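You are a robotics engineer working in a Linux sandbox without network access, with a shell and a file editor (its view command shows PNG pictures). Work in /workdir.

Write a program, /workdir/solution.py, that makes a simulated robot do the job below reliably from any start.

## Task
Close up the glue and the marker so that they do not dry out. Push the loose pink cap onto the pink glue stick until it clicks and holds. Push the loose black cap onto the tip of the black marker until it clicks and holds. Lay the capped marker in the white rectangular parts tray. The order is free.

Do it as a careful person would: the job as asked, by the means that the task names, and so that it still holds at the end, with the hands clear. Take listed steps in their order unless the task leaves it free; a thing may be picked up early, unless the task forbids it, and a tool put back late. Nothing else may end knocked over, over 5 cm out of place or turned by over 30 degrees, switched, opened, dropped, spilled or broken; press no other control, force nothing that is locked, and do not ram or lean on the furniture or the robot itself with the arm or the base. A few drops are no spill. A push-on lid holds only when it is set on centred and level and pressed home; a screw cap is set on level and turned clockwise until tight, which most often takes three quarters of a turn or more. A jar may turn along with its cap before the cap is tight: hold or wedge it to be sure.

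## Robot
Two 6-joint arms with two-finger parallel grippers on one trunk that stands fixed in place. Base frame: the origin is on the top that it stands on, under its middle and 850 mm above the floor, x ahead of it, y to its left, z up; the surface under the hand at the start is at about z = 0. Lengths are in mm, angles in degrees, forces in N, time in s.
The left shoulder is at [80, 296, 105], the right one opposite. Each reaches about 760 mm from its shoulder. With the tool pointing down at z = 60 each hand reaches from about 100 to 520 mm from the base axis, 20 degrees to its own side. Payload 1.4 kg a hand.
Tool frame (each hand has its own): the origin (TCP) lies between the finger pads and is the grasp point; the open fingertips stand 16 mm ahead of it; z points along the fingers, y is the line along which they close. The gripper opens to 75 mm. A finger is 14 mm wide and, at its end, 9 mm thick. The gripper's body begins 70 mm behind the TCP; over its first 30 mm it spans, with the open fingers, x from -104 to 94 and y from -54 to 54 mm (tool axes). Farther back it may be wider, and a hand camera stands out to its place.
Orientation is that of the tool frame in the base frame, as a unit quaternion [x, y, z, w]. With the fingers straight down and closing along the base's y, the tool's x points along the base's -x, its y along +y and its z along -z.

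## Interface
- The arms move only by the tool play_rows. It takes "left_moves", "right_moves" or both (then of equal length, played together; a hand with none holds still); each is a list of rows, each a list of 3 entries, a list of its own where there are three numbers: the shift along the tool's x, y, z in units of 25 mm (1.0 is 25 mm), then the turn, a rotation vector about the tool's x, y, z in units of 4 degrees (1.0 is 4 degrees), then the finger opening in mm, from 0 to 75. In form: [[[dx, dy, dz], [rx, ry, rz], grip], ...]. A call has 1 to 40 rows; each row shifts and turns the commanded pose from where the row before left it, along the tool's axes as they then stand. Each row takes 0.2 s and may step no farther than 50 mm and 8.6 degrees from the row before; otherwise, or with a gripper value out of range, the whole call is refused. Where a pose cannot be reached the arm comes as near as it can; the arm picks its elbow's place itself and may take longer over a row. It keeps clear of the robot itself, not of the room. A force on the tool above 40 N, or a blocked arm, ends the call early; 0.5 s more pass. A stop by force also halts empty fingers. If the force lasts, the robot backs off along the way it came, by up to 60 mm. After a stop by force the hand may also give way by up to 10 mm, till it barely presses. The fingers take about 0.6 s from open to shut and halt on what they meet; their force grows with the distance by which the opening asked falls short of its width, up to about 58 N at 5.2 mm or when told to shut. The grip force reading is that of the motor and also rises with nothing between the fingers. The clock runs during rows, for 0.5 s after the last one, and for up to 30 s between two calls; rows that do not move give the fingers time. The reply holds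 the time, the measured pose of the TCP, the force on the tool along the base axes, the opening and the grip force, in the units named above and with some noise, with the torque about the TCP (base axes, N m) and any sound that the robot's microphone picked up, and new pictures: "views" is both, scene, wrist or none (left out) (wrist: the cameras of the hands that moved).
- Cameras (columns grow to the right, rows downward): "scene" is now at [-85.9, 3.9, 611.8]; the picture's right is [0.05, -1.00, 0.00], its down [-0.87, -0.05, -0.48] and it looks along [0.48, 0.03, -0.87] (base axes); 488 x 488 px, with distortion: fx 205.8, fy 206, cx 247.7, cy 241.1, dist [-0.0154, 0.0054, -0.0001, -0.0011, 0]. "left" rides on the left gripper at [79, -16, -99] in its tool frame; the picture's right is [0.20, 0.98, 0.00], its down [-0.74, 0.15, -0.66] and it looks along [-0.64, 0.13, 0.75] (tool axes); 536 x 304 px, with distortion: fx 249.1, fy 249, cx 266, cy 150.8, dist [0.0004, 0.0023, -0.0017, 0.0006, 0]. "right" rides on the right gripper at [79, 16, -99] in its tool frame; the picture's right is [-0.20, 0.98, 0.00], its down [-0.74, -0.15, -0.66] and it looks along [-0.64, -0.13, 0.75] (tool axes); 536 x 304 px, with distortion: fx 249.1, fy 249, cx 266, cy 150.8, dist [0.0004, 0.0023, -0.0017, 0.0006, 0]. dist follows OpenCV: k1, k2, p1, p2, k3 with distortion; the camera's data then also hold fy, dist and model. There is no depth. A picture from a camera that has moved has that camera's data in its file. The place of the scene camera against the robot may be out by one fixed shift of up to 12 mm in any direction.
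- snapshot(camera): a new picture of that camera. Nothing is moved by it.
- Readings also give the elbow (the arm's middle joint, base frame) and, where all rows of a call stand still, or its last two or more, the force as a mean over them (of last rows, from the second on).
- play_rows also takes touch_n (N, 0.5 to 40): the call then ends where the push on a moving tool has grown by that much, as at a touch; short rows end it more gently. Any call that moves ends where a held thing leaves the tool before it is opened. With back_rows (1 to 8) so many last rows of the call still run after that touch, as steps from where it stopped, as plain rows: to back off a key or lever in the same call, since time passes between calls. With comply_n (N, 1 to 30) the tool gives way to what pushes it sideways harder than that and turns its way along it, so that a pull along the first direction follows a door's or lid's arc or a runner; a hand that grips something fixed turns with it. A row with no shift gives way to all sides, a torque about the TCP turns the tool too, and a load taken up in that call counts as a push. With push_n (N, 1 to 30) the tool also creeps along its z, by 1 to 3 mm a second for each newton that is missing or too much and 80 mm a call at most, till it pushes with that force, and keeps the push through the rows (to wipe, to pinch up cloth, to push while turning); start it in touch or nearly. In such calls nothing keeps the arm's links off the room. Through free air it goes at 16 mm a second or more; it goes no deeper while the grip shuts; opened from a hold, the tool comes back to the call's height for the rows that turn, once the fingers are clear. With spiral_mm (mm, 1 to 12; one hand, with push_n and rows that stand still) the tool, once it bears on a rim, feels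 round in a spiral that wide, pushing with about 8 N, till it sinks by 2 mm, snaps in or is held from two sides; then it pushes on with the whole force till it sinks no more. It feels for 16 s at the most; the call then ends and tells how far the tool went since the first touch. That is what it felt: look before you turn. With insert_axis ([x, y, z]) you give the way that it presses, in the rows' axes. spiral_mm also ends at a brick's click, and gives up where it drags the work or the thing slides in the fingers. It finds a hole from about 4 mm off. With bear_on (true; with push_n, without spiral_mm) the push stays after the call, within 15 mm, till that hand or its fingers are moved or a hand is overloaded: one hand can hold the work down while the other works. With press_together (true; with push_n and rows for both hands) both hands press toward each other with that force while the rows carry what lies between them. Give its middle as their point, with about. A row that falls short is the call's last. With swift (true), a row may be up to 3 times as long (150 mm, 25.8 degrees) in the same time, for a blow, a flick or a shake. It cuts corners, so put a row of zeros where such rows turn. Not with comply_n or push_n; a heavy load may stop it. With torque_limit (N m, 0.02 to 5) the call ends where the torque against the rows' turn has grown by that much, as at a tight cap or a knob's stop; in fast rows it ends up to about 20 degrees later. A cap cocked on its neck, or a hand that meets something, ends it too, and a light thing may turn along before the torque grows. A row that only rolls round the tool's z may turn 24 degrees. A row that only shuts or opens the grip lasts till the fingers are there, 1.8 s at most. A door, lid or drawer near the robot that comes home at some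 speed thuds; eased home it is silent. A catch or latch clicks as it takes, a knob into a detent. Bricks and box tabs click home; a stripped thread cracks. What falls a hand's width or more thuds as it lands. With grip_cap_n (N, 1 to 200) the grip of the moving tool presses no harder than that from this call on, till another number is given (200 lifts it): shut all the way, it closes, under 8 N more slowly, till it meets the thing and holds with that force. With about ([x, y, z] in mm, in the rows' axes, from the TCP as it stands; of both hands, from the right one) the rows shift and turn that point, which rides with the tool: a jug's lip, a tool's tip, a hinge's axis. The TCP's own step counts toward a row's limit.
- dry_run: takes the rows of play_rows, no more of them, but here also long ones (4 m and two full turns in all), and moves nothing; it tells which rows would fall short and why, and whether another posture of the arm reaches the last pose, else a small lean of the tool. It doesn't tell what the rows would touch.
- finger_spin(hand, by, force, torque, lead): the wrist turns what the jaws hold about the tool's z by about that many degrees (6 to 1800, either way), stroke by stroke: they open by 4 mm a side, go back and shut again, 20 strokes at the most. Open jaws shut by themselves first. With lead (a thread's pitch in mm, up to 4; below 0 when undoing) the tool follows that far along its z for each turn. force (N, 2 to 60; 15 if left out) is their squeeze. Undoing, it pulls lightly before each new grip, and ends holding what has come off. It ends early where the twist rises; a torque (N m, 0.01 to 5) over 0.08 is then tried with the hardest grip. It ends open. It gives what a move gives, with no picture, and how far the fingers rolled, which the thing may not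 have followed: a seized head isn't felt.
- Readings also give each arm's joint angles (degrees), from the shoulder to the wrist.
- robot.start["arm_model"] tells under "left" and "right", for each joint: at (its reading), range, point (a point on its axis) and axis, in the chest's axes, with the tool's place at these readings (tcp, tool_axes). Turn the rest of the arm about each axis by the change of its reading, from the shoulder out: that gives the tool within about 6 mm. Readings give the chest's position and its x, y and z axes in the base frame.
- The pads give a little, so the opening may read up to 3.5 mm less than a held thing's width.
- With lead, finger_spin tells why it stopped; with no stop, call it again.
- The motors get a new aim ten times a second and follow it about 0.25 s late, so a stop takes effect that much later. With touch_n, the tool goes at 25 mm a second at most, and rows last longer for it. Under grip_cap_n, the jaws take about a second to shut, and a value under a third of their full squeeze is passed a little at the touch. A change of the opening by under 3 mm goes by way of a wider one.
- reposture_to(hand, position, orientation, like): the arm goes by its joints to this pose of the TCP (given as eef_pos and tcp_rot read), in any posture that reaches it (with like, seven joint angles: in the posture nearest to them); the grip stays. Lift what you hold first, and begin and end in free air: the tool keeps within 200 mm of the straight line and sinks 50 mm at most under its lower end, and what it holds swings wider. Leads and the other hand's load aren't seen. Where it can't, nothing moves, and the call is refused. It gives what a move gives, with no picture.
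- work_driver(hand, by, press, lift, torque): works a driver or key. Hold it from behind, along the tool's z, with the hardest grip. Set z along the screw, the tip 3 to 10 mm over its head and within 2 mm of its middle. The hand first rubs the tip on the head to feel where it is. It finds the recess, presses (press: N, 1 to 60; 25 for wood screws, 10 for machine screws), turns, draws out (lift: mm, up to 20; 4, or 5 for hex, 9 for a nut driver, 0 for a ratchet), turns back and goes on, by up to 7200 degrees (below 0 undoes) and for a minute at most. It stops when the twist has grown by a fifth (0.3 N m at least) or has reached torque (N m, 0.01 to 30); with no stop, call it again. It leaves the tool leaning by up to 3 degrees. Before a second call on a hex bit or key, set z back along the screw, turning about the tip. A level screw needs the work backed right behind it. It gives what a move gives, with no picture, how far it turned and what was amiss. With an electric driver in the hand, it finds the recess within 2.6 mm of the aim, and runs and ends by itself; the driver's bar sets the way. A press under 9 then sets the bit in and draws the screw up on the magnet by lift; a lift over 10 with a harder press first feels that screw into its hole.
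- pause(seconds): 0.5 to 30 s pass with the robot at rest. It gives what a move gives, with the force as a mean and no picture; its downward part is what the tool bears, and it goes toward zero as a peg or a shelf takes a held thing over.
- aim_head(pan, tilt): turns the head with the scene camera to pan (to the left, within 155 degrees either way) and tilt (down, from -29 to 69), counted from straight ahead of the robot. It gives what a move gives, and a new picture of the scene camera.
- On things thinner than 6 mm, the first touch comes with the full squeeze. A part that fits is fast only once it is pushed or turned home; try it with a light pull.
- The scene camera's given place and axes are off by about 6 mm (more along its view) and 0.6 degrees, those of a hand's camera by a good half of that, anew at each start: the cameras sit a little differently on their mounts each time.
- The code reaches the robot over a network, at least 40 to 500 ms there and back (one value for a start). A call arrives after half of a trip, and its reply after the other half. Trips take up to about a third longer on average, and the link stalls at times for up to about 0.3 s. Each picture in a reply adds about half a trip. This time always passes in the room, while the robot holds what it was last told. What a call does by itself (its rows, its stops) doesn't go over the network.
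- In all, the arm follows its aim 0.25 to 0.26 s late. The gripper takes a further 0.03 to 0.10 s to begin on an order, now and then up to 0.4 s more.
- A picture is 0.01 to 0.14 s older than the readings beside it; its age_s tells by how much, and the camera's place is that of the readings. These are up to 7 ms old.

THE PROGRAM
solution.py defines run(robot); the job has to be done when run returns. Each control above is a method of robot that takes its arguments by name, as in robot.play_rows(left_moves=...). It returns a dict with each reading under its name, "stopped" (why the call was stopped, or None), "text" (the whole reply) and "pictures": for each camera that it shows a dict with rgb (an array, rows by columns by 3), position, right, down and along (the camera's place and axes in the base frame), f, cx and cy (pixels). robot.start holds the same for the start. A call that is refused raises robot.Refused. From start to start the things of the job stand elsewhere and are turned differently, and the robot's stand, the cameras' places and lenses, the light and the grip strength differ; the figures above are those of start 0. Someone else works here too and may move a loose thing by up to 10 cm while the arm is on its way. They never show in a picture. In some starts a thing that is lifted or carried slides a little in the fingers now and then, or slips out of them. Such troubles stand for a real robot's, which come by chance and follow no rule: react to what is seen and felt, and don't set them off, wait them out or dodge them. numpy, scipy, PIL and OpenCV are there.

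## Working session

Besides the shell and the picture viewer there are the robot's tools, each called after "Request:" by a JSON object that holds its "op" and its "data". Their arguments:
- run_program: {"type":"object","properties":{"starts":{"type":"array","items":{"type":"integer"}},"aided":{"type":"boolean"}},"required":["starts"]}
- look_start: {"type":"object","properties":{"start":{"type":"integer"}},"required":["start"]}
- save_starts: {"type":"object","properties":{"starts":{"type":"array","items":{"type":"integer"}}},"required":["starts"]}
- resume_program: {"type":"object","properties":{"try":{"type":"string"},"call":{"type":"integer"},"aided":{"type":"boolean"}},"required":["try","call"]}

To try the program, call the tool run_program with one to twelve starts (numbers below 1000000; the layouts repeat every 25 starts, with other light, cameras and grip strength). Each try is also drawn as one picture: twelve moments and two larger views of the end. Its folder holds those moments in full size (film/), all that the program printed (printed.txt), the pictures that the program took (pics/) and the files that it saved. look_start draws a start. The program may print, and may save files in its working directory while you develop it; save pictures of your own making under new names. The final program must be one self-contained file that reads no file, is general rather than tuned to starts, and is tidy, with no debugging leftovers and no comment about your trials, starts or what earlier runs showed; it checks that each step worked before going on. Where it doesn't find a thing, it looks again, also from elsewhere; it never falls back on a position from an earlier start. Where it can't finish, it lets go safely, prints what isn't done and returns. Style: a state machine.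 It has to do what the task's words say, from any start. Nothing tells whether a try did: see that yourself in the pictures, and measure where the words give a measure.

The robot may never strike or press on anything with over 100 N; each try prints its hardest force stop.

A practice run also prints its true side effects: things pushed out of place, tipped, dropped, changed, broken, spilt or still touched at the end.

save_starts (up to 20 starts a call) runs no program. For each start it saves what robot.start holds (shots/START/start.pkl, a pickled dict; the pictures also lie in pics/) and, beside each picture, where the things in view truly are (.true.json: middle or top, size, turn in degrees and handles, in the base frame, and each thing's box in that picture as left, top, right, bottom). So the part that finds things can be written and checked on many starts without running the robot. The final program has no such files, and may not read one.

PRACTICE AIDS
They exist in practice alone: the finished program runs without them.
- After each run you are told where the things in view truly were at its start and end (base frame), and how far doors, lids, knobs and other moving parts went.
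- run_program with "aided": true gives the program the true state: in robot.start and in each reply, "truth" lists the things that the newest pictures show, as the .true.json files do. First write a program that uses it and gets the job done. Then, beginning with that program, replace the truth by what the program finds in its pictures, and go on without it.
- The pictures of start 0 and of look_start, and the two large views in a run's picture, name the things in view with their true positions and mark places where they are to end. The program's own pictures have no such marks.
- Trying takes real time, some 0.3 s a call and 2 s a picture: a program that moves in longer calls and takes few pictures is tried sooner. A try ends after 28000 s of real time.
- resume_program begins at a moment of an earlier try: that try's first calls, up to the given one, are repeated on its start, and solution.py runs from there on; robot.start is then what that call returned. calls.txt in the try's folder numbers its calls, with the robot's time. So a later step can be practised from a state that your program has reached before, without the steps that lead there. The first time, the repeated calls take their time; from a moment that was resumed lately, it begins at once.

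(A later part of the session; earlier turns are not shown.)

```bash
cd /workdir; cat src/00_head.py src/10_geometry.py src/20_shapes.py src/30_vision.py
```

```text
"""Cap the glue stick and the marker, and lay the capped marker in the parts tray.

The head camera finds the things. The hand cameras then measure them against the fingers, by
fitting their outlines, and steer each grasp and each cap. Lengths are in mm, angles in degrees.
"""

import collections
import contextlib
import enum
import itertools
import re

import cv2
import numpy as np
from scipy.spatial import cKDTree
from scipy.spatial.transform import Rotation

# ---------------------------------------------------------------- geometry
# Poses are 4 x 4 matrices. Most helpers also take stacks of poses, vectors or angles.

X, Y, Z = np.eye(3)
HANDS = ("left", "right")
OTHER = {"left": "right", "right": "left"}
SIDE = {"left": 1.0, "right": -1.0}


def norm(v):
    return np.linalg.norm(v, axis=-1)


def unit(v):
    return v / (norm(v)[..., None] + 1e-12)


def dot(a, b):
    return (a * b).sum(-1)


def times(numbers, v):
    return np.asarray(numbers, float)[..., None] * v


def across(v, axis):
    """The part of v that is square to a unit axis."""
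    return v - times(dot(v, axis), axis)


def turn(rotvec):
    """Rotation matrix of a rotation vector in degrees."""
    rotvec = np.radians(np.asarray(rotvec, float))
    if rotvec.ndim == 1:
        return cv2.Rodrigues(rotvec)[0]
    return Rotation.from_rotvec(rotvec).as_matrix()


def about(axis, degrees):
    return turn(times(degrees, axis))


def turn_vector(rot):
    return Rotation.from_matrix(rot).as_rotvec(degrees=True)


def angle_between(a, b):
    return np.degrees(np.arctan2(norm(np.cross(a, b)), dot(a, b)))


def turn_between(a, b):
    """The shortest rotation that takes direction a to direction b."""
    return about(unit(np.cross(a, b)), angle_between(a, b))


def heading(degrees):
    return times(np.cos(np.radians(degrees)), X) + times(np.sin(np.radians(degrees)), Y)


def bearing(v):
    return np.degrees(np.arctan2(v[..., 1], v[..., 0]))


def frame(rot, pos):
    pose = np.zeros(np.broadcast_shapes(np.shape(rot)[:-2], np.shape(pos)[:-1]) + (4, 4))
    pose[..., :3, :3], pose[..., :3, 3], pose[..., 3, 3] = rot, pos, 1
    return pose


def offset(shift):
    return frame(np.eye(3), shift)


def axis_frame(axis, pos, toward=(0.1, 0.3, 0.9)):
    """A pose whose z is the given axis and whose x leans to the given side."""
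    x = unit(across(np.asarray(toward, float), axis))
    return frame(np.stack([x, np.cross(axis, x), axis], -1), pos)


def inverse(pose):
    return np.linalg.inv(pose)


def carry(pose, points):
    """One point, or a list of points, moved by each pose."""
    points = np.asarray(points, float)
    moved = points @ np.swapaxes(pose[..., :3, :3], -1, -2)
    return moved + (pose[..., :3, 3] if points.ndim == 1 else pose[..., None, :3, 3])


def pinned(rot, point, place):
    """The pose with this rotation that brings one of its points to a place."""
    return frame(rot, place - rot @ np.asarray(point, float))


def shifted(pose, shift):
    return offset(shift) @ pose


def swung(pose, rot, pivot):
    """The pose turned by rot about a point."""
    return pinned(rot, pivot, pivot) @ pose


def between(a, b, share):
    rot = turn(share * turn_vector(b[:3, :3] @ a[:3, :3].T))
    return frame(rot @ a[:3, :3], a[:3, 3] + share * (b[:3, 3] - a[:3, 3]))


# ---------------------------------------------------------------- the things

# How a surface looks: white or grey, dark, pink, or lighter than what lies beside it.
PLAIN, DARK, PINK, LIGHT = range(4)


class Shape:
    """A round solid: a stack of (start, end, radius, look) along its own z.

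    A cap's z runs from its mouth to its closed end, a body's from its foot to its tip.
    """

    def __init__(self, name, *sections):
        self.name = name
        self.sections = sections
        self.length = max(s[1] for s in sections)
        self.radius = max(s[2] for s in sections)

    def outline(self, eye, spacing=2.0):
        """Points, tangents, outward directions and looks of the edges seen from eye."""
        reach, facing = np.hypot(*eye[:2]), np.arctan2(eye[1], eye[0])
        parts = []

        def add(angle, radius, height, out, look):
            angle, height = np.broadcast_arrays(angle, height)
            radial = np.column_stack([np.cos(angle), np.sin(angle), 0 * angle])
            points = radial * radius + np.outer(height, Z)
            if out == 0:
                tangent, outward = np.tile(Z, (len(angle), 1)), radial
            else:
                tangent, outward = np.cross(Z, radial), np.tile(Z * out, (len(angle), 1))
            parts.append((points, tangent, outward, np.full(len(angle), look)))

        for i, (start, end, radius, look) in enumerate(self.sections):
            half = np.arccos(min(radius / reach, 1.0))
            if end - start > 2.5:
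                heights = np.linspace(start + 1, end - 1, max(2, int((end - start) / spacing)))
                for sign in (1, -1):
                    add(facing + sign * half, radius, heights, 0, look)
            for height, out in ((start, -1), (end, 1)):
                beside = self.sections[i + out] if 0 <= i + out < len(self.sections) else None
                arc = np.linspace(-0.85, 0.85, int(4 + 2.6 * radius / spacing))
                if beside is None or beside[2] < radius - 0.6:
                    face_seen = (eye[2] - height) * out > 0
                    if face_seen:
                        add(facing + np.pi + arc * (np.pi - half), radius, height, out, look)
                    if look == PLAIN or not face_seen:
                        add(facing + arc * half, radius, height, out, look)
                elif look != PLAIN and beside[3] != look:
                    add(facing + arc * half, radius, height, out, look)
        return [np.concatenate(column) for column in zip(*parts)]

    def hides(self, eye, points, grow=0.0):
        """Which of the points the solid hides from eye."""
        ray = eye - points
        a = (ray[:, :2] ** 2).sum(1) + 1e-9
        b = (ray[:, :2] * points[:, :2]).sum(1)
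        rise = np.where(np.abs(ray[:, 2]) < 1e-6, 1e-6, ray[:, 2])
        hidden = np.zeros(len(points), bool)
        for start, end, radius, _ in self.sections:
            gap = b * b - a * ((points[:, :2] ** 2).sum(1) - (radius + grow) ** 2)
            root = np.sqrt(np.maximum(gap, 0))
            low, high = np.sort([(start - grow - points[:, 2]) / rise,
                                 (end + grow - points[:, 2]) / rise], axis=0)
            enter = np.maximum(np.maximum((-b - root) / a, low), 0)
            hidden |= (gap > 0) & (enter < np.minimum((-b + root) / a, high))
        return hidden

    def distance(self, points):
        """How far the points are from the solid."""
        radial = np.hypot(points[..., 0], points[..., 1])
        gaps = []
        for start, end, radius, _ in self.sections:
            a, b = radial - radius, np.abs(points[..., 2] - (start + end) / 2) - (end - start) / 2
            gaps.append(np.hypot(a.clip(0), b.clip(0)) + np.maximum(a, b).clip(None, 0))
        return np.min(gaps, axis=0)

    def surface(self):
        """A coarse set of points on the solid."""
        return np.array([heading(angle) * radius + height * Z
                         for start, end, radius, _ in self.sections
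                         for height in np.linspace(start, end, int((end - start) / 12) + 2)
                         for angle in range(0, 360, 60)])


class Tray:
    """A flat open box, with its x along its length and its origin under its middle."""

    name, length = "tray", 12.0
    OUTER, INNER, FLOOR = np.array([75.0, 55.0]), np.array([71.0, 51.0]), 4.0

    def outline(self, eye):
        """The edges of the rim's top, and of the floor where a wall shows its inner face."""
        parts = []
        for way, sign in itertools.product((0, 1), (1, -1)):
            side, along, half = sign * np.eye(3)[way], np.eye(3)[1 - way], self.INNER[way]
            edges = [(half, self.length, -1), (self.OUTER[way], self.length, 1)]
            if eye @ side < half - 20:
                edges.append((half, self.FLOOR, 1))
            steps = np.arange(10 - self.INNER[1 - way], self.INNER[1 - way] - 9, 5)
            parts += [(side * reach + along * step + height * Z, along, side * out, LIGHT)
                      for reach, height, out in edges for step in steps]
        return [np.array(column) for column in zip(*parts)]

    def hides(self, _eye, points, _grow=0.0):
        return np.zeros(len(points), bool)

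    def distance(self, points):
        beyond = np.abs(points) - (*self.OUTER, self.length)
        return norm(beyond.clip(0)) + beyond.max(-1).clip(None, 0)

    def surface(self):
        return self.outline(Z)[0]

    @classmethod
    def spare(cls, thing):
        """The least gap between the walls and a thing that lies in the tray's frame."""
        along = np.abs(thing.axis[..., :2])
        extent = thing.shape.length / 2 * along + thing.shape.radius * along[..., ::-1]
        return (cls.INNER - np.abs(thing.middle[..., :2]) - extent).min(-1)


GLUE = Shape("glue stick", (0, 13.4, 12.7, DARK), (13.4, 64.8, 12.5, PLAIN), (64.8, 87.6, 8.9, PLAIN))
GLUE_CAP = Shape("pink cap", (0, 37, 12.35, PINK))
CLOSED_GLUE = Shape("capped glue stick", GLUE.sections[0], (13.4, 66.5, 12.5, PLAIN),
                    (66.5, 103.5, 12.35, PINK))
MARKER = Shape("marker", (0, 30.2, 7.7, PLAIN), (30.2, 50.1, 7.8, DARK), (50.1, 93, 7.7, PLAIN),
               (93, 108.2, 4.1, PLAIN), (108.2, 116.8, 1.8, DARK))
MARKER_CAP = Shape("black cap", (0, 35, 7.6, DARK))
CLOSED_MARKER = Shape("capped marker", *MARKER.sections[:3], (93, 128, 7.6, DARK))
TRAY = Tray()


# ---------------------------------------------------------------- cameras

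# Edges of a finger as (x, distance out from its pad, z) in the tool frame.
FINGER = np.array([[5.42, 0.56, 16.85], [5.42, 2.96, 16.85], [5.97, 7.57, -11.17],
                   [6.66, 22.0, -47.2], [-7.66, 0.56, 18.46], [-59.2, 0.56, -55.0],
                   [7.0, 0.56, -65.0], [7.0, 25.0, -65.0], [-59.2, 12.0, -65.0],
                   [-7.66, 2.96, 18.46]])
FINGER_EDGES = ((0, 1, 0.5, 0.5, 1), (1, 2, 0.15, 0.9, 10), (2, 3, 0.08, 0.85, 14),
                (4, 0, 0.3, 0.7, 2), (5, 4, 0.45, 0.93, 14))

# For each look, the values of its layer of a picture that are surely not, and well may be, on it.
INSIDE = {PLAIN: (0.22, 0.42), DARK: (0.75, 0.5), PINK: (0.16, -0.05), LIGHT: (-0.35, -0.6)}


def finger_corners(opening, side):
    corners = FINGER.copy()
    corners[:, 1] = side * (opening / 2 + corners[:, 1])
    return corners


class View:
    """A picture with its lens. A hand's camera stands at tool @ mount."""

    def __init__(self, picture, hand=None, tool=None, mount=None, opening=None):
        self.rgb = np.asarray(picture["rgb"], np.float32)
        self.size = np.array(self.rgb.shape[1::-1])
        self.focus = np.array([picture["f"], picture.get("fy", picture["f"])], float)
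        self.centre = np.array([picture["cx"], picture["cy"]], float)
        self.dist = np.array(picture.get("dist", np.zeros(5)), float)
        u, _, vt = np.linalg.svd(np.column_stack([picture[k] for k in ("right", "down", "along")]))
        self.pose = frame(u @ vt, picture["position"])
        self.hand, self.tool, self.opening = hand, tool, opening
        if hand:
            self.mount = inverse(tool) @ self.pose if mount is None else mount
            self.pose = tool @ self.mount
        self.table = self._table_colour()
        self.even = self.rgb / self.table
        grey = self.even.mean(2)
        self.layers = {PLAIN: grey, DARK: grey, LIGHT: -grey,
                       PINK: self.even[..., 1] - 0.7 * self.even[..., 0]}

    def _table_colour(self):
        """The commonest light, nearly grey colour."""
        pixels = self.rgb[::4, ::4].reshape(-1, 3)
        pixels = pixels[np.ptp(pixels, axis=1) < 0.3 * pixels.max(1)]
        level = pixels.mean(1)
        return np.median(pixels[level > 0.7 * np.percentile(level, 90)], axis=0) + 1.0

    def project(self, points, pose=None):
        pose = self.pose if pose is None else pose
        seen = (np.asarray(points, float) - pose[:3, 3]) @ pose[:3, :3]
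        x, y = np.moveaxis(seen[..., :2] / np.maximum(seen[..., 2:], 5.0), -1, 0).clip(-3, 3)
        k1, k2, p1, p2, k3 = self.dist
        r2 = x * x + y * y
        swell = 1 + r2 * (k1 + r2 * (k2 + r2 * k3))
        bent = np.stack([x * swell + 2 * p1 * x * y + p2 * (r2 + 2 * x * x),
                         y * swell + p1 * (r2 + 2 * y * y) + 2 * p2 * x * y], -1)
        return bent * self.focus + self.centre

    def inside(self, pixels, margin=3):
        return ((pixels > margin) & (pixels < self.size - 1 - margin)).all(-1)

    def normals(self, points, tangents, outward, pose=None):
        """Pixels of edge points, and the edge's outward normals in the picture."""
        pixels = self.project(points, pose)
        along = unit(self.project(points + 0.1 * tangents, pose) - pixels)
        normal = np.column_stack([along[:, 1], -along[:, 0]])
        out = self.project(points + 0.1 * outward, pose) - pixels
        return pixels, normal * np.where((normal * out).sum(1) < 0, -1, 1)[:, None]

    def covered(self, points, radius):
        """Mask of the pixels that balls round the points cover."""
        mask = np.zeros(self.rgb.shape[:2], np.uint8)
        for (u, v), depth in zip(self.project(points), carry(inverse(self.pose), points)[:, 2]):
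            if depth > 20:
                cv2.circle(mask, (int(u), int(v)), int(self.focus[0] * radius / depth + 1), 1, -1)
        return mask > 0


def sample(image, pixels):
    """Bilinear values of an image at an array of pixels."""
    flat = np.asarray(pixels, np.float32).reshape(-1, 2)
    padded = np.resize(flat, (len(flat) // 1024 + 1, 1024, 2))
    values = cv2.remap(image, padded, None, cv2.INTER_LINEAR, borderMode=cv2.BORDER_REPLICATE)
    return values.reshape((-1,) + image.shape[2:])[:len(flat)].reshape(
        pixels.shape[:-1] + image.shape[2:])


def find_edges(view, pixels, normals, looks, reach):
    """Offsets along the normals to the best edge within reach, and its contrast."""
    steps = np.arange(-reach - 3, reach + 3.01, 0.25)
    sideways = np.column_stack([normals[:, 1], -normals[:, 0]])
    line = pixels[:, None] + normals[:, None] * steps[:, None]
    profile = np.zeros(line.shape[:2])
    for look in np.unique(looks):
        for slide in (-1.0, 0.0, 1.0):
            which = looks == look
            profile[which] += sample(view.layers[look],
                                     line[which] + slide * sideways[which, None]) / 3
    rise, steps = profile[:, 8:] - profile[:, :-8], steps[4:-4]
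    strength = np.where((looks == PLAIN)[:, None], np.abs(rise), rise)
    peaks = np.zeros(strength.shape, bool)
    peaks[:, 1:-1] = (strength[:, 1:-1] >= strength[:, 2:]) & (strength[:, 1:-1] > strength[:, :-2])
    merit = np.sqrt(np.clip(strength, 0, 0.4)) * np.exp(-0.5 * (steps / reach) ** 2)
    best = np.argmax(merit * (peaks & (np.abs(steps) <= reach)), axis=1)
    rows = np.arange(len(best))
    contrast = strength[rows, best] * (best > 0)
    rise = rise * np.sign(rise[rows, best])[:, None]
    weight = np.clip(rise - 0.7 * contrast[:, None], 0, None)
    weight *= np.abs(steps - steps[best][:, None]) <= 1.5
    return (weight * steps).sum(1) / (weight.sum(1) + 1e-9), contrast


def match_outline(view, pixels, normals, looks, reach, swing=0.0, zoom=0.0):
    """The outline shifted (px), turned (degrees) and zoomed to where the picture bears it out.

    Also returns about how many of its points lie on an edge there, with their colour inside.
    """
    pad, maps = 2 * reach + 3, {}
    for look in np.unique(looks):
        layer = view.layers[look]
        smooth = np.subtract(*(cv2.GaussianBlur(layer, (0, 0), blur) for blur in (1.2, 4)))
        images = [cv2.Sobel(smooth, cv2.CV_32F, dx, 1 - dx) / 8 for dx in (1, 0)]
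        wrong, right = INSIDE[look]
        images.append(((layer - wrong) / (right - wrong)).clip(0, 1))
        maps[look] = [np.pad(image, pad) for image in images]
    middle = pixels.mean(0)
    span = np.linalg.norm(pixels - middle, axis=1).max()
    shifts = np.arange(-reach, reach + 1)
    nearness = 1 - 0.1 * (shifts[:, None] ** 2 + shifts ** 2) / reach ** 2

    def spread(limit, step):
        count = int(limit / step + 0.5)
        return np.arange(-count, count + 1) * step

    def window(image, pixel):
        u, v = np.round(pixel).astype(int) + pad - reach
        return image[v:v + len(shifts), u:u + len(shifts)]

    best = (pixels, 0.0)
    for angle, growth in itertools.product(spread(swing, np.degrees(2.5 / span)),
                                           spread(zoom, max(0.025, 2.5 / span))):
        rot = turn(Z * angle)[:2, :2]
        moved = (pixels - middle) @ rot.T * (1 + growth) + middle
        near = view.inside(moved, -reach)
        score = np.zeros((len(shifts),) * 2, np.float32)
        for pixel, normal, look in zip(moved[near], normals[near] @ rot.T, looks[near]):
            (nx, ny), (gx, gy) = normal.tolist(), (window(m, pixel) for m in maps[look][:2])
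            step = gx * nx + gy * ny
            clean = ((np.abs(step) if look == PLAIN else step) - np.abs(gx * ny - gy * nx)).clip(0)
            score += (clean / (clean + (0.012 if look in (PLAIN, LIGHT) else 0.025))
                      * window(maps[look][2], pixel - 1.5 * normal))
        score *= nearness
        row, column = np.unravel_index(score.argmax(), score.shape)
        if score.max() > best[1]:
            best = (moved + [shifts[column], shifts[row]], score.max())
    return best


def refine(misfit, x, sigma, weights, tolerance, expected=0.0):
    """Robust Gauss-Newton steps on misfit(x), with x drawn to what is expected by its sigma."""
    for _ in range(3):
        residual = misfit(x)
        slope = np.array([misfit(x + 1e-3 * e) - residual for e in np.eye(len(x))]).T / 1e-3
        w = weights / (1 + (residual / tolerance) ** 2)
        x = x - np.linalg.solve(slope.T @ (slope * w[:, None]) + np.diag(sigma ** -2.0),
                                slope.T @ (w * residual) + (x - expected) / sigma ** 2)
    return x


def calibrate_mount(views):
    """Where a hand's camera sits on its tool, from the outline of its own fingers.

    Returns the mount and the share of the outline that was found.
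    """
    outlines = []
    for view in views:
        parts = []
        for side in (1, -1):
            corners = finger_corners(view.opening, side)
            for a, b, first, last, count in FINGER_EDGES:
                if a >= 4 and side * view.mount[1, 3] > 0 and view.opening < 45:
                    continue
                edge = corners[b] - corners[a]
                out = Z if a == 0 else side * Y * (1 if a < 4 else -1)
                parts.append((corners[a] + np.linspace(first, last, count)[:, None] * edge,
                              np.tile(unit(edge), (count, 1)), np.tile(out, (count, 1))))
        outlines.append([np.concatenate(column) for column in zip(*parts)])

    def mount(x):
        return frame(turn(x[3:]) @ views[0].mount[:3, :3], views[0].mount[:3, 3] + x[:3])

    x, sigma = np.zeros(6), np.array([3.0, 3.0, 3.0, 0.3, 0.3, 0.3])
    for reach in (None, 6, 3, 2, 2):
        found = []
        for view, (points, tangents, outward) in zip(views, outlines):
            pixels, normals = view.normals(points, tangents, outward, mount(x))
            looks = np.full(len(points), DARK)
            if reach is None:
                edges, good = match_outline(view, pixels, normals, looks, 22)[0], looks > 0
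            else:
                shift, contrast = find_edges(view, pixels, normals, looks, reach)
                edges, good = pixels + normals * shift[:, None], contrast > 0.12
            found.append((view, points, edges, normals, good))

        def misfit(x):
            return np.concatenate([((view.project(points, mount(x)) - edges) * normals).sum(1)
                                   for view, points, edges, normals, _ in found])

        good = np.concatenate([f[4] for f in found])
        x = refine(misfit, x, sigma, good * (0.2 if reach is None else 10.0), (reach or 20) / 4)
    return mount(x), np.mean(good & (np.abs(misfit(x)) < 0.7))
```

```bash
cd /workdir; cat src/35_fit.py src/40_find.py
```

```text
# ---------------------------------------------------------------- fitting things to pictures

ARM_DOUBT = np.array([10.0, 10.0, 7.0, 2.5, 2.5, 2.5])
ON_TABLE = np.array([5.0, 5.0, 0.3, 0.3, 0.3, 10.0])
IN_HAND = np.array([3.0, 0.6, 3.0, 1.0, 6.0, 1.0])


def erred(tool, error):
    """The true pose of a tool that is off its reading by a shift and a turn."""
    return frame(turn(error[3:]) @ tool[:3, :3], tool[:3, 3] + error[:3])


class Thing:
    """A shape with its pose: in the tool frame of the hand that holds it, or in the base frame."""

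    def __init__(self, shape, pose, hand=None):
        self.shape, self.pose, self.hand = shape, pose, hand

    @property
    def axis(self):
        return self.pose[..., :3, 2]

    @property
    def upright(self):
        return np.all(np.abs(self.axis[..., 2]) > 0.7)

    def point(self, height):
        return self.pose[..., :3, 3] + height * self.axis

    @property
    def middle(self):
        return self.point(self.shape.length / 2)

    def matches(self, other):
        return (self.shape is other.shape and self.upright == other.upright
                and norm(self.middle - other.middle) < 25)

    def surface(self):
        return carry(self.pose, self.shape.surface())

    def distance(self, points):
        return self.shape.distance(carry(inverse(self.pose), points))

    def flipped(self):
        return Thing(self.shape, axis_frame(-self.axis, self.point(self.shape.length)), self.hand)

    def corrected(self, x):
        pivot = np.zeros(3) if self.hand else self.middle
        return Thing(self.shape, shifted(swung(self.pose, turn(x[3:]), pivot), x[:3]), self.hand)


def lying(shape, middle, yaw, incline=0.0):
    axis = about(Z, yaw) @ about(-Y, incline) @ X
    return Thing(shape, axis_frame(axis, middle - shape.length / 2 * axis, Z))


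class Fit:
    """Poses of things and of the hands that see them, fitted together to the edges in the views.

    doubt is how far (mm) the things may lie from where they are expected, and errors how far
    each hand was last found from its reading. Afterwards tools are the true tool poses, things
    the corrected things, placed the same in the base frame, and support[hand, i] the share of
    thing i's visible outline that this hand's view bears out.
    """

    def __init__(self, views, things, doubt, errors, others=()):
        self.views, self.given, self.others = views, things, others
        self.sigma = np.concatenate([ARM_DOUBT] * len(views)
                                    + [IN_HAND if t.hand else ON_TABLE for t in things])
        x = np.concatenate([errors[view.hand] for view in views] + [np.zeros(6)] * len(things))
        pairs = list(itertools.product(range(len(views)), range(len(things))))
        pairs.sort(key=lambda pair: (things[pair[1]].hand != views[pair[0]].hand,
                                     -things[pair[1]].shape.length))
        self.found, start = {}, x
        for rough, (v, t) in itertools.product((doubt, 12, 5) if doubt > 12 else (doubt,), pairs):
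            own = things[t].hand == views[v].hand
            self._gather(x, v, t, doubt=min(rough, 10) if own else rough)
            for tolerance in (rough + 3, 3):
                x = refine(self._misfit, x, self.sigma, 0.1 * self._weights(), tolerance, start)
        for near in (4, 2.5, 1.5, 1.5):
            for v, t in pairs:
                self._gather(x, v, t, near=near)
            x = refine(self._misfit, x, self.sigma, 3.0 * self._weights(), near / 3)
        self.errors = {view.hand: x[6 * v:6 * v + 6] for v, view in enumerate(views)}
        self.tools, self.things, self.placed = self._unpack(x)
        self.support, self.count, self.poor = {}, {}, set()
        for (v, t), (points, edges, normals, weights) in self.found.items():
            pixels = views[v].project(carry(self.placed[t].pose, points), self._eye(self.tools, v))
            good = (np.abs(((pixels - edges) * normals).sum(1)) < 1.1) & (weights > 0.2)
            self.support[views[v].hand, t] = good.sum() / max(len(good), 1)
            self.count[views[v].hand, t] = int(good.sum())
            if len(good) > 20 and good.mean() < (0.85 if things[t].shape is TRAY and doubt > 10 else 0.66):
                self.poor.add((views[v].hand, t))

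    def sees(self, hand, i):
        return self.support[hand, i] > 0.52 and self.count[hand, i] >= 12

    def merit(self):
        return sum(self.count[pair] * support for pair, support in self.support.items())

    def hollowness(self, height):
        """How much lighter than its middle a cap's face at a height is all round; None if unseen."""
        view, cap, eye = self.views[0], self.placed[0], self._eye(self.tools, 0)
        rays = heading(np.arange(0, 360, 10.0))

        def ring(radius, slide=0.0):
            return carry(cap.pose, radius * rays + (height + slide) * Z)

        edge = ring(cap.shape.radius + 1)
        if not view.inside(view.project(edge, eye)).all() or self._hidden(self.tools, self.placed, 0, 0, edge).any():
            return None
        tone = view.even[..., 0] - (cap.shape is GLUE_CAP) * view.even[..., 1]
        return max(np.percentile(sample(tone, view.project(ring(cap.shape.radius - 1.3, slide), eye)), 15)
                   / max(np.median(sample(tone, view.project(ring(cap.shape.radius / 3, slide), eye))), 0.01)
                   for slide in np.arange(-4, 4.1, 0.5))

    def _hidden(self, tools, placed, v, t, points):
        """Which points of thing t the fingers or other things hide in view v."""
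        eye, hidden = self._eye(tools, v)[:3, 3], np.zeros(len(points), bool)
        for other in placed[:t] + placed[t + 1:] + list(self.others):
            back = inverse(other.pose)
            hidden |= other.shape.hides(carry(back, eye), carry(back, points), -0.3)
        for holder in self.views:
            back = inverse(tools[holder.hand])
            hidden |= fingers_hide(holder.opening, carry(back, eye), carry(back, points))
        return hidden

    def _unpack(self, x):
        blocks = x.reshape(-1, 6)
        tools = {view.hand: erred(view.tool, block) for view, block in zip(self.views, blocks)}
        things = [t.corrected(b) for t, b in zip(self.given, blocks[len(self.views):])]
        placed = [Thing(t.shape, tools[t.hand] @ t.pose) if t.hand else t for t in things]
        return tools, things, placed

    def _eye(self, tools, v):
        return tools[self.views[v].hand] @ self.views[v].mount

    def _gather(self, x, v, t, near=0.0, doubt=0.0):
        """Pair the visible outline of thing t with places in view v, as a whole or edge by edge."""
        tools, _, placed = self._unpack(x)
        view, eye, pose = self.views[v], self._eye(tools, v), placed[t].pose
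        local_eye = carry(inverse(pose), eye[:3, 3])
        points, tangents, outward, looks = placed[t].shape.outline(local_eye)
        world = carry(pose, points)
        pixels, normals = view.normals(world, tangents @ pose[:3, :3].T,
                                       outward @ pose[:3, :3].T, eye)
        hidden = placed[t].shape.hides(local_eye, points, -0.2) | self._hidden(tools, placed, v, t, world)
        share = doubt / np.median(norm(world - eye[:3, 3]))
        reach = int(min(3 + share * view.focus[0], 80))
        keep = ~hidden & view.inside(pixels, 6 - reach)
        points, pixels, normals, looks = points[keep], pixels[keep], normals[keep], looks[keep]
        if len(points) < 4:
            self.found[v, t] = (points, pixels, normals, np.zeros(len(points)))
        elif doubt:
            swing = 2 + doubt / (8 if placed[t].upright or placed[t].hand else 2)
            edges, score = match_outline(view, pixels, normals, looks, reach, swing,
                                         min(0.7 * share, 0.2))
            seen = view.inside(edges)
            self.found[v, t] = (points, edges, normals, 1.0 * seen * (score > 3 + seen.sum() / 8))
        else:
            shift, contrast = find_edges(view, pixels, normals, looks, near)
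            floor = np.where(np.isin(looks, (PLAIN, LIGHT)), 0.05, 0.12)
            self.found[v, t] = (points, pixels + normals * shift[:, None], normals,
                                np.clip(contrast, 0, None) ** 2 / (contrast ** 2 + floor ** 2))

    def _weights(self):
        return np.concatenate([found[3] for found in self.found.values()])

    def _misfit(self, x):
        tools, _, placed = self._unpack(x)
        return np.concatenate([
            ((self.views[v].project(carry(placed[t].pose, points), self._eye(tools, v)) - edges)
             * normals).sum(1) for (v, t), (points, edges, normals, _) in self.found.items()])


def find_load(view, load):
    """Where a thing is that has slid in the fingers of the hand whose view this is."""
    fits = [Fit([view], [load.corrected(np.r_[0, 0, 0, pivot * Y])], 10, {view.hand: np.zeros(6)})
            for pivot in range(-48, 49, 12)]
    return max(fits, key=Fit.merit).things[0]


def find_posture(view, shape, place):
    """How a thing stands or lies that is near a place on the table."""
    postures = [Thing(shape, offset(place))]
    postures += [lying(shape, place + shape.radius * Z, yaw) for yaw in range(0, 180, 30)]
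    return max((Fit([view], [posture], 40, {view.hand: np.zeros(6)}) for posture in postures),
               key=Fit.merit).things[0]


def best_fit(views, things, doubt, errors, others):
    """A Fit or, where that is poor, the best of several from other starts."""
    fit = Fit(views, things, doubt, errors, others)
    things = list(things)
    for view, (i, thing) in itertools.product(views, enumerate(things)):
        if thing.hand == view.hand and (view.hand, i) in fit.poor:
            things[i] = find_load(view, thing)
    starts = [(0 * X, max(doubt, 20))]
    if len(views) == 1:
        starts += [(0 * X, 2 * doubt)] * (doubt > 20)
        starts += [(10 * way, max(doubt, 20)) for way in (X, -X, Y, -Y)]
    for nudge, doubt in starts:
        if fit.poor:
            nudged = {hand: error + np.r_[nudge, 0, 0, 0] for hand, error in errors.items()}
            fit = max(fit, Fit(views, things, doubt, nudged, others), key=Fit.merit)
    return fit


def fingers_hide(opening, eye, points, grow=1.0):
    """Which of the points the fingers hide from eye; all in the tool frame."""
    share = np.linspace(0, 1, 60) ** 1.5
    x, y, z = np.moveaxis(points[:, None] + share[:, None] * (eye - points)[:, None], -1, 0)
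    out = np.abs(y) - opening / 2
    finger = ((z < 18 + grow) & (z > -65) & (x < 7 + grow) & (x > -8 - grow + 0.7 * (z - 18))
              & (out > 0.5 - grow) & (out < np.interp(z, (-50, -11, 18), (25, 7.6, 3)) + grow))
    body = (z <= -58) & (z > -170) & (x < 10) & (x > -100) & (np.abs(y) < 56)
    return (finger | body).any(1)


# ---------------------------------------------------------------- finding things on the table

CELL = 3.0
GROUND = np.stack(np.meshgrid(np.arange(-60, 700, CELL), np.arange(-480, 540, CELL), [8.0],
                              indexing="ij"), -1)[:, :, 0]
COLOUR = {PLAIN: (1.0, 1.0, 1.0), DARK: (0.2, 0.2, 0.2), PINK: (1.22, 0.47, 0.6)}


def unlike(seen, expected):
    """From 0 to 1, how much two colours differ; both are relative to the table's."""
    red, green, blue = np.moveaxis(seen - expected, -1, 0)
    return np.minimum(np.sqrt(((red + green + blue) / 1.2) ** 2 + ((red - green) / 0.7) ** 2
                              + ((blue - green) / 0.28) ** 2), 1.0)


class Sight:
    """A picture of the table, searched for things. hidden marks the pixels that show the robot."""

    def __init__(self, view, hidden):
        self.view, self.eye, self.hidden = view, view.pose[:3, 3], hidden.astype(np.float32)
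        pixels = view.project(GROUND)
        self.open = self.shows(pixels)
        plan = sample(view.even, pixels)
        table = self.open & (plan.mean(2) > 0.6) & (np.ptp(plan, axis=2) < 0.2)
        weight = table[..., None].astype(np.float32)
        self.level = ((cv2.blur(plan * weight, (61, 61)) + 0.02)
                      / (cv2.blur(weight, (61, 61))[..., None] + 0.02))
        self.plan = plan / self.level

    def shows(self, pixels):
        return self.view.inside(pixels) & (sample(self.hidden, pixels) < 0.5)

    def find(self, shape):
        """Likely poses of a shape as (merit, thing), the best first; a merit of 1 is perfect."""
        if shape is TRAY:
            return self._find_tray()
        start, end, _, look = max((s for s in shape.sections if s[3] != PLAIN),
                                  key=lambda s: (s[3] == PINK, s[1] - s[0]))
        key = (start + end) / 2
        found = []
        for cell in self._blobs(look):
            for upright in (True, False):
                height = key if upright else shape.radius
                ray = GROUND[cell] - self.eye
                place = self.eye + ray * (height - self.eye[2]) / ray[2]
                best = np.zeros(3)
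                for shifts, yaws in (((-4, 0, 4), np.arange(0, 360, 8)), ((-4, -2, 0, 2, 4), (-3, 0, 3))):
                    trials = best + list(itertools.product(shifts, shifts, [0] if upright else yaws))
                    axes = np.tile(Z, (len(trials), 1)) if upright else heading(trials[:, 2])
                    feet = place + trials * (1, 1, 0) - key * axes
                    merit = self._merit(shape, feet, axes, self.level[cell])
                    i = merit.argmax()
                    best = trials[i]
                found.append((merit[i], Thing(shape, axis_frame(axes[i], feet[i]))))
        return sorted(found, key=lambda entry: -entry[0])

    def _blobs(self, look):
        """Cells at the middle of small dark or pink patches."""
        red, green, blue = np.moveaxis(self.plan, -1, 0)
        if look == PINK:
            mark = np.minimum(red - green, 4 * (blue - green)).clip(0, 1)
        else:
            mark = (1 - self.plan.max(2)).clip(0, 1)
        near = cv2.GaussianBlur(mark, (0, 0), 1.8)
        far = cv2.GaussianBlur(mark, (0, 0), 7)
        peak = (near - far) * self.open * (far < 0.4)
        cells = np.argwhere((peak >= cv2.dilate(peak, np.ones((5, 5)))) & (peak > 0.1))
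        return sorted(map(tuple, cells), key=lambda cell: far[cell] - peak[cell])[:30]

    def _merit(self, shape, feet, axes, level):
        """How well the colours on and round the shape fit, for each foot and axis."""
        ray = unit(self.eye - feet - shape.length / 2 * axes)
        front = unit(across(ray, axes))
        side = np.cross(axes, front)
        on, expected, leeway, weights, beside = [], [], [], [], []
        for start, end, radius, look in shape.sections:
            count = int((end - start) / 8) + 1
            for height in start + (np.arange(count) + 0.5) * (end - start) / count:
                centre = feet + height * axes
                beside += [centre + sign * (radius + 6) * side for sign in (1, -1)]
                for angle in np.radians((-45, 0, 45) if radius > 5 else (0,)):
                    normal = front * np.cos(angle) + side * np.sin(angle)
                    shade = np.interp(normal[:, 2], (-1, 0, 1), (0.3, 0.68, 1.1))
                    on.append(centre + radius * normal)
                    expected.append(times(shade, np.array(COLOUR[look])))
                    leeway.append(1.4 if look == PINK else 1.0)
                    weights.append(count ** -0.5)
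        onward, facing = unit(across(axes, ray)), np.abs(dot(axes, ray))
        for height, sign, section in ((0, -1, 0), (shape.length, 1, -1)):
            reach = sign * (6 + facing * shape.sections[section][2])
            beside += [feet + height * axes + times(reach, onward) + slide * side for slide in (-4, 4)]
        on, beside = (sample(self.view.even, self.view.project(p)) / level for p in (on, beside))
        expected, leeway, weights = np.array(expected), np.array(leeway)[:, None], np.array(weights)
        expected = times((on.sum(-1) / expected.sum(-1)).clip(1 / leeway, leeway), expected)
        gain = weights @ (unlike(on, 1.0) - unlike(on, expected)) / (weights @ unlike(expected, 1.0))
        return gain - (unlike(beside, 0.97) ** 2).mean(0)

    def _find_tray(self):
        """The tray shows as a thin dark rectangle round a light floor."""
        grey = self.plan.mean(2)
        lines = cv2.morphologyEx(grey, cv2.MORPH_BLACKHAT, np.ones((5, 5))).clip(0, 0.12) / 0.12
        lines *= self.open
        floor = np.interp(grey, (0.8, 1.0), (0, 1)) * (np.ptp(self.plan, axis=2) < 0.2)
        cells = (np.indices((67, 67, 1)).transpose(1, 2, 3, 0)[:, :, 0] - (33, 33, 0)) * CELL
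        rim, found = (Tray.OUTER + Tray.INNER) / 2, []
        for yaw in range(0, 180, 3):
            local = (cells @ about(Z, yaw))[..., :2]
            walls = [np.exp(-0.5 * ((sign * local[..., way] - rim[way]) / 2.5) ** 2)
                     * (np.abs(local[..., 1 - way]) < rim[1 - way])
                     for way in (0, 1) for sign in (1, -1)]
            inside = 1.0 * (np.abs(local) < rim - 8).all(-1)
            merit = np.mean([np.sqrt(cv2.filter2D(lines, -1, wall / wall.sum()).clip(0))
                             for wall in walls], axis=0) ** 1.5
            merit *= cv2.filter2D(floor, -1, inside / inside.sum())
            cell = np.unravel_index(merit.argmax(), merit.shape)
            found.append((merit[cell], Thing(TRAY, frame(about(Z, yaw), GROUND[cell] * (1, 1, 0)))))
        return sorted(found, key=lambda entry: -entry[0])
```

```bash
cd /workdir; cat src/50_arm.py src/55_rig.py src/60_space.py
```

```text
# ---------------------------------------------------------------- arms

DOWN = np.diag([-1.0, 1.0, -1.0])
LINK = 55.0  # radius of the arm round its spine
STIFFNESS = np.array([300.0, 300.0, 300.0, 22.0, 12.0, 12.0])  # of the joints, N m per radian


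def attitude(yaw, pitch=0.0, lean=0.0):
    """Fingers down, camera at the back as seen along yaw; pitch tips the fingers forward."""
    return about(Z, yaw) @ about(-Y, pitch) @ about(X, lean) @ DOWN


def spin(axis, radians):
    return Rotation.from_rotvec(np.outer(radians, axis))


def angle_about(axis, a, b):
    return np.arctan2(np.cross(a, b) @ axis, dot(a, b) - (a @ axis) * (b @ axis))


class Chain:
    """Kinematics of one arm: a base joint, three parallel joints, a tilt and a roll."""

    def __init__(self, model, chest):
        used = [i for i, (low, high) in enumerate(model["range"]) if high > low]
        self.zero = np.array(model["at"], float)[used]
        self.range = np.array(model["range"], float)[used]
        self.points = np.array(model["point"], float)[used] + chest
        self.axes = unit(np.array(model["axis"], float)[used])
        u, _, vt = np.linalg.svd(np.array(model["tool_axes"], float).T)
        self.home = frame(u @ vt, np.array(model["tcp"]) + chest)
        self.base = self.points[0] * (1, 1, 0)
        self.crossing = self.points[4] - across(self.points[4] - self.points[5], self.axes[5])

    def _moves(self, angles):
        """How each link has moved from where the model shows it."""
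        moves = [np.eye(4)]
        for point, axis, angle in zip(self.points, self.axes, np.transpose(angles - self.zero)):
            moves.append(moves[-1] @ pinned(about(axis, angle), point, point))
        return moves[1:]

    def pose(self, angles):
        return self._moves(angles)[-1] @ self.home

    def spine(self, angles):
        """Points along the middle of the base, the upper arm, the forearm and the wrist."""
        _, shoulder, elbow, wrist, tilt, _ = map(carry, self._moves(angles), self.points)
        centres = [a + share * (b - a) for a, b in ((shoulder, elbow), (elbow, wrist))
                   for share in (0.25, 0.5, 0.75, 1.0)]
        return np.stack([0 * shoulder + self.base + 50 * Z, shoulder] + centres + [tilt], -2)

    def outreach(self, angles):
        """How far the wrist is out from the zone over the base where the arm loses its way."""
        moves = self._moves(angles)
        outward = moves[0][..., :3, :3] @ unit(across(self.crossing - self.base, Z))
        return dot(carry(moves[4], self.crossing) - self.base, outward) - 35

    def braced(self, pose, point, force):
        """The command under which the soft joints stay at pose and push with a force (N).

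        The force and the point where it acts are given in the tool frame.
        """
        angles = self.solve(pose)[0][0]
        place, push = carry(pose, point), pose[:3, :3] @ force
        torques = [np.cross(move[:3, :3] @ axis, (place - carry(move, at)) / 1000) @ push
                   for move, axis, at in zip(self._moves(angles), self.axes, self.points)]
        return pose @ inverse(self.pose(angles)) @ self.pose(angles + np.degrees(torques / STIFFNESS))

    def solve(self, poses):
        """Joint angles for each pose, and the degrees left to the nearest joint limit."""
        move = np.reshape(poses, (-1, 4, 4)) @ inverse(self.home)
        base, shoulder, elbow, wrist, _, _ = self.points
        up, side, _, _, tilt_axis, roll_axis = self.axes
        goal = carry(move, self.crossing)
        swing = angle_about(up, self.crossing - base, goal - base)
        goal = spin(up, -swing).apply(goal - base) + base
        rest = spin(up, -swing) * Rotation.from_matrix(move[:, :3, :3])
        pointing = rest.apply(roll_axis)
        sense = np.sign(np.cross(tilt_axis, roll_axis) @ side)
        tilt = sense * (np.arcsin((pointing @ side).clip(-1, 1)) - np.arcsin(roll_axis @ side))
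        pitch = angle_about(side, spin(tilt_axis, tilt).apply(roll_axis), pointing)
        roll = angle_about(roll_axis, side,
                           (spin(tilt_axis, -tilt) * spin(side, -pitch) * rest).apply(side))
        span = goal - spin(side, pitch).apply(self.crossing - wrist) - shoulder
        upper, fore = elbow - shoulder, wrist - elbow
        cosine = (dot(span, span) - upper @ upper - fore @ fore) / (2 * norm(upper) * norm(fore))
        bent = angle_about(side, upper, fore)
        bend = np.sign(bent) * np.arccos(cosine.clip(-1, 1)) - bent
        lift = angle_about(side, upper + spin(side, bend).apply(fore), span)
        angles = self.zero + np.degrees([swing, lift, bend, pitch - lift - bend, tilt, roll]).T
        middle = self.range.mean(1)
        angles = (angles - middle + 180) % 360 - 180 + middle
        room = np.minimum(angles - self.range[:, 0], self.range[:, 1] - angles).min(1)
        straight = np.degrees(np.arccos(cosine.clip(-1, 1))) - 60 * (cosine - 1).clip(0)
        return angles, np.min([room, straight - 15, self.outreach(angles) / 3], axis=0)


def hand_points(hand, opening):
    """Points on the outside of a hand, in its tool frame."""
    points = []
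    for z in (17, 10, 2, -8, -20, -34, -48, -62):
        far = np.interp(z, (-62, -45, -20, 17), (-100, -60, -34, -8))
        thick = np.interp(z, (-50, -11, 17), (25, 9, 5))
        for x in np.linspace(7, far, int((7 - far) / 16) + 2):
            out = opening / 2 + thick * (1 if z > -12 else max(0.4, 1 + x / 100))
            points += [(x, s * y, z) for s in (1, -1) for y in (opening / 2, out)]
    points += itertools.product(np.linspace(-104, 12, 7), np.linspace(-54, 54, 7), [-66])
    points += itertools.product(np.linspace(-104, 12, 4), np.linspace(-54, 54, 4), [-95])
    for x, y, z in itertools.product((62, 79, 96), (-18, 0, 18), (-84, -118)):
        points.append((x, y - 16 * SIDE[hand], z))
    points += [(x, -16 * SIDE[hand], -122) for x in (0, 20, 40)]
    for angle, z in itertools.product(range(0, 360, 45), (-125, -160, -195)):
        points.append(heading(angle) * 36 + (-44, 0, z))
    return np.array(points, float)


class Setback(Exception):
    """A step did not work out."""


def line(start, goal, step=40.0, sweep=7.0):
    """Poses in even steps along the straight way from start to goal."""
    count = max(norm(goal[:3, 3] - start[:3, 3]) / step,
                norm(turn_vector(goal[:3, :3] @ start[:3, :3].T)) / sweep)
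    count = int(count) + 1
    return [between(start, goal, (i + 1) / count) for i in range(count)]


class Rig:
    """The robot's arms and cameras, with what was last asked of them and last read."""

    def __init__(self, robot):
        self.robot, self.reply = robot, robot.start
        chest = np.array(robot.start["chest position"], float)
        self.chains = {hand: Chain(robot.start["arm_model"][hand], chest) for hand in HANDS}
        self.command = {hand: self.tool(hand) for hand in HANDS}
        self.grip = {hand: min(self.opening(hand), 75.0) for hand in HANDS}
        self.mounts = dict.fromkeys(HANDS)
        self.errors = {hand: np.zeros(6) for hand in HANDS}
        self.clicked = False

    def tool(self, hand):
        return frame(Rotation.from_quat(self.reply[hand + "_tcp_rot"]).as_matrix(),
                     self.reply[hand + "_eef_pos"])

    def true_tool(self, hand):
        return erred(self.tool(hand), self.errors[hand])

    def opening(self, hand):
        return float(self.reply[hand + "_opening"])

    def _listen(self, reply):
        for sound in re.findall("snap|click|pop", reply.get("heard", "")):
            self.clicked = sound != "pop"
        return reply

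    def view(self, camera):
        picture = self._listen(self.robot.snapshot(camera=camera))["pictures"][camera]
        if camera not in HANDS:
            return View(picture)
        return View(picture, camera, self.tool(camera), self.mounts[camera], self.opening(camera))

    def play(self, paths):
        """Lead each hand through its poses; a hand with fewer waits at its last."""
        count = max(len(path) for path in paths.values())
        for first in range(0, count, 40):
            self.reply = self.robot.play_rows(**{
                hand + "_moves": [self._row(hand, path[min(i, len(path) - 1)])
                                  for i in range(first, min(first + 40, count))]
                for hand, path in paths.items()})
            self._listen(self.reply)
            if self.reply["stopped"] or "out of reach" in self.reply["text"]:
                self.command.update({hand: self.tool(hand) for hand in paths})
                raise Setback(f"a move ended early ({self.reply['stopped'] or 'out of reach'})")

    def _row(self, hand, pose):
        step = inverse(self.command[hand]) @ pose
        self.command[hand] = pose
        return [(step[:3, 3] / 25).tolist(), (turn_vector(step[:3, :3]) / 4).tolist(),
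                float(self.grip[hand])]

    def move(self, hand, *poses, step=35.0):
        legs = zip((self.command[hand], *poses), poses)
        self.play({hand: [pose for start, goal in legs for pose in line(start, goal, step)]})

    def set_grip(self, hand, opening):
        self.grip[hand] = opening
        self.play({hand: [self.command[hand]]})

    def aimed(self, hand, goal):
        """The command that brings the true tool to goal."""
        return self.command[hand] @ inverse(self.true_tool(hand)) @ goal

    def steer(self, hand, goal, within=1.0, step=12.0):
        """Bring the true tool to goal, making up for what the soft joints fall short.

        Where something holds the tool back, it is left there without pushing.
        """
        plain = self.aimed(hand, goal)
        for _ in range(3):
            self.move(hand, self.aimed(hand, goal), step=step)
            miss = goal[:3, 3] - self.true_tool(hand)[:3, 3]
            if norm(miss) < within:
                return
        if norm(miss) > within + 1.2:
            self.move(hand, shifted(plain, -miss))

    def lower(self, hand, depth):
        """Sink the tool in short steps by depth, or till the table holds it back."""
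        free = (self.tool(hand) - self.command[hand])[2, 3]
        for _ in range(depth // 2):
            self.move(hand, shifted(self.command[hand], -2 * Z))
            lag = (self.tool(hand) - self.command[hand])[2, 3] - free
            print("  lower", round(lag, 1), self.reply[hand + "_wrist_force"][2])
            if lag > 3:
                self.move(hand, shifted(self.command[hand], (lag - 1) * Z))
                return


# ---------------------------------------------------------------- free space
# A margin of 1 is ample room; at 0 there is none.

AMPLE_ANGLE, AMPLE_GAP = 14.0, 25.0  # to a joint's limit, to an obstacle
VOXELS = np.stack(np.meshgrid(np.arange(100, 621, 8.0), np.arange(-520, 521, 8.0),
                              np.arange(4, 160, 10.0), indexing="ij"), -1)
# Points on the robot's pole and on the plates that its arms stand on.
STAND = np.array([(-5 - 0.21 * z, 0, z) + np.interp(z, (60, 140), (56, 26)) * heading(angle)
                  for z in range(0, 520, 12) for angle in range(0, 360, 20)]
                 + [(x, side * y, 8) for x in range(20, 91, 14) for y in range(200, 401, 14)
                    for side in SIDE.values()])
SPHERE = np.array([np.sqrt(1 - z * z) * heading(137.5 * i) + z * Z
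                   for i, z in enumerate(np.linspace(-0.98, 0.98, 60))])


class Clutter:
    """Where other things may stand: as high as their outlines in the head's pictures allow.

    Red parts lie flat and the green pallet is low; what is blue or dark may be tall.
    """

    def __init__(self):
        self.marked = np.zeros(VOXELS.shape[:3], bool)

    def update(self, sight, things):
        red, green, blue = np.moveaxis(sight.view.even, -1, 0)
        dark = sight.view.even.max(2) < 0.3
        tall = np.select([red > 1.6 * green + 0.1, green > 1.4 * blue + 0.1,
                          dark | (blue > 1.4 * red + 0.1)], [8.0, 58.0, 160.0]).astype(np.float32)
        tall = cv2.morphologyEx(tall * (1 - sight.hidden), cv2.MORPH_CLOSE, np.ones((21, 21)))
        pixels = sight.view.project(VOXELS)
        seen = sight.shows(pixels)
        self.marked[seen] = (sample(tall, pixels) > VOXELS[..., 2])[seen]
        for thing in things:
            self.marked[thing.distance(VOXELS[:, :, 0]) < 28] = False

    def points(self):
        return VOXELS[np.logical_and.accumulate(self.marked, axis=2)]


def nearest(tree, points, limit=50):
    """For each set of points, the least distance to those of a tree, up to a limit."""
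    return tree.query(points, distance_upper_bound=limit)[0].min(-1).clip(None, limit)


def narrowed(margin, judge):
    """The margins, lowered by a costlier judge of those that still leave room."""
    live = np.flatnonzero(margin > 0)
    if len(live):
        margin[live] = np.minimum(margin[live], judge(live))
    return margin


class Space:
    """The room that one arm has. points ride on its tool; those marked low may near the table."""

    def __init__(self, chain, points, low, obstacles):
        self.chain, self.points, self.low, self.tree = chain, points, low, cKDTree(obstacles)

    def clearance(self, angles):
        """The least gap between the arm and anything else, for each set of joint angles."""
        points = carry(self.chain.pose(angles), self.points)
        to_base = np.maximum(norm((points - self.chain.base)[..., :2]) - 55, points[..., 2] - 160)
        return np.min([nearest(self.tree, points), points[:, ~self.low, 2].min(1), to_base.min(1),
                       nearest(self.tree, self.chain.spine(angles)[:, 5:], 100) - LINK,
                       self.chain.outreach(angles)], axis=0)

    def reach(self, *stages):
        """The margin to the joints' limits over some stages, each a stack of poses."""
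        return np.min([self.chain.solve(poses)[1] for poses in stages], axis=0) / AMPLE_ANGLE

    def narrow(self, margin, *stages):
        """The margins, lowered by the reach and the clearance at these stages."""
        margin = np.minimum(margin, self.reach(*stages))
        for poses in stages:
            narrowed(margin, lambda i: self.clearance(self.chain.solve(poses[i])[0]) / AMPLE_GAP)
        return margin


class Pair:
    """The room that the two arms leave each other, and each other's cameras."""

    def __init__(self, rig, openings):
        self.chains, self.eyes = rig.chains, {hand: rig.mounts[hand][:3, 3] for hand in HANDS}
        self.trees = {hand: cKDTree(hand_points(hand, openings[hand])) for hand in HANDS}

    def _gap(self, hand, poses, points, limit=50):
        return nearest(self.trees[hand], carry(inverse(poses[hand]), points), limit)

    def clearance(self, poses):
        spines = {hand: chain.spine(chain.solve(poses[hand])[0])
                  for hand, chain in self.chains.items()}
        gaps = [self._gap("right", poses, carry(poses["left"], self.trees["left"].data)),
                norm(spines["left"][:, None] - spines["right"][:, :, None]).min((1, 2)) - 2 * LINK]
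        gaps += [self._gap(hand, poses, spines[OTHER[hand]], 100) - LINK for hand in HANDS]
        return np.min(gaps, axis=0)

    def sight(self, poses, target, axis):
        """The margin by which both cameras see a point on an axis, from above and two sides."""
        rays = {hand: carry(poses[hand], self.eyes[hand]) - target for hand in HANDS}
        sides = [unit(across(ray, axis)) for ray in rays.values()]
        margins = [norm(np.cross(*sides)) / 0.4 - 1]
        for hand, ray in rays.items():
            way = target[..., None, :] + np.linspace(0.15, 1, 16)[:, None] * ray[:, None]
            margins += [unit(ray)[:, 2] / 0.6 + 0.42, self._gap(OTHER[hand], poses, way) / 8 - 0.5]
        return np.min(margins, axis=0)
```

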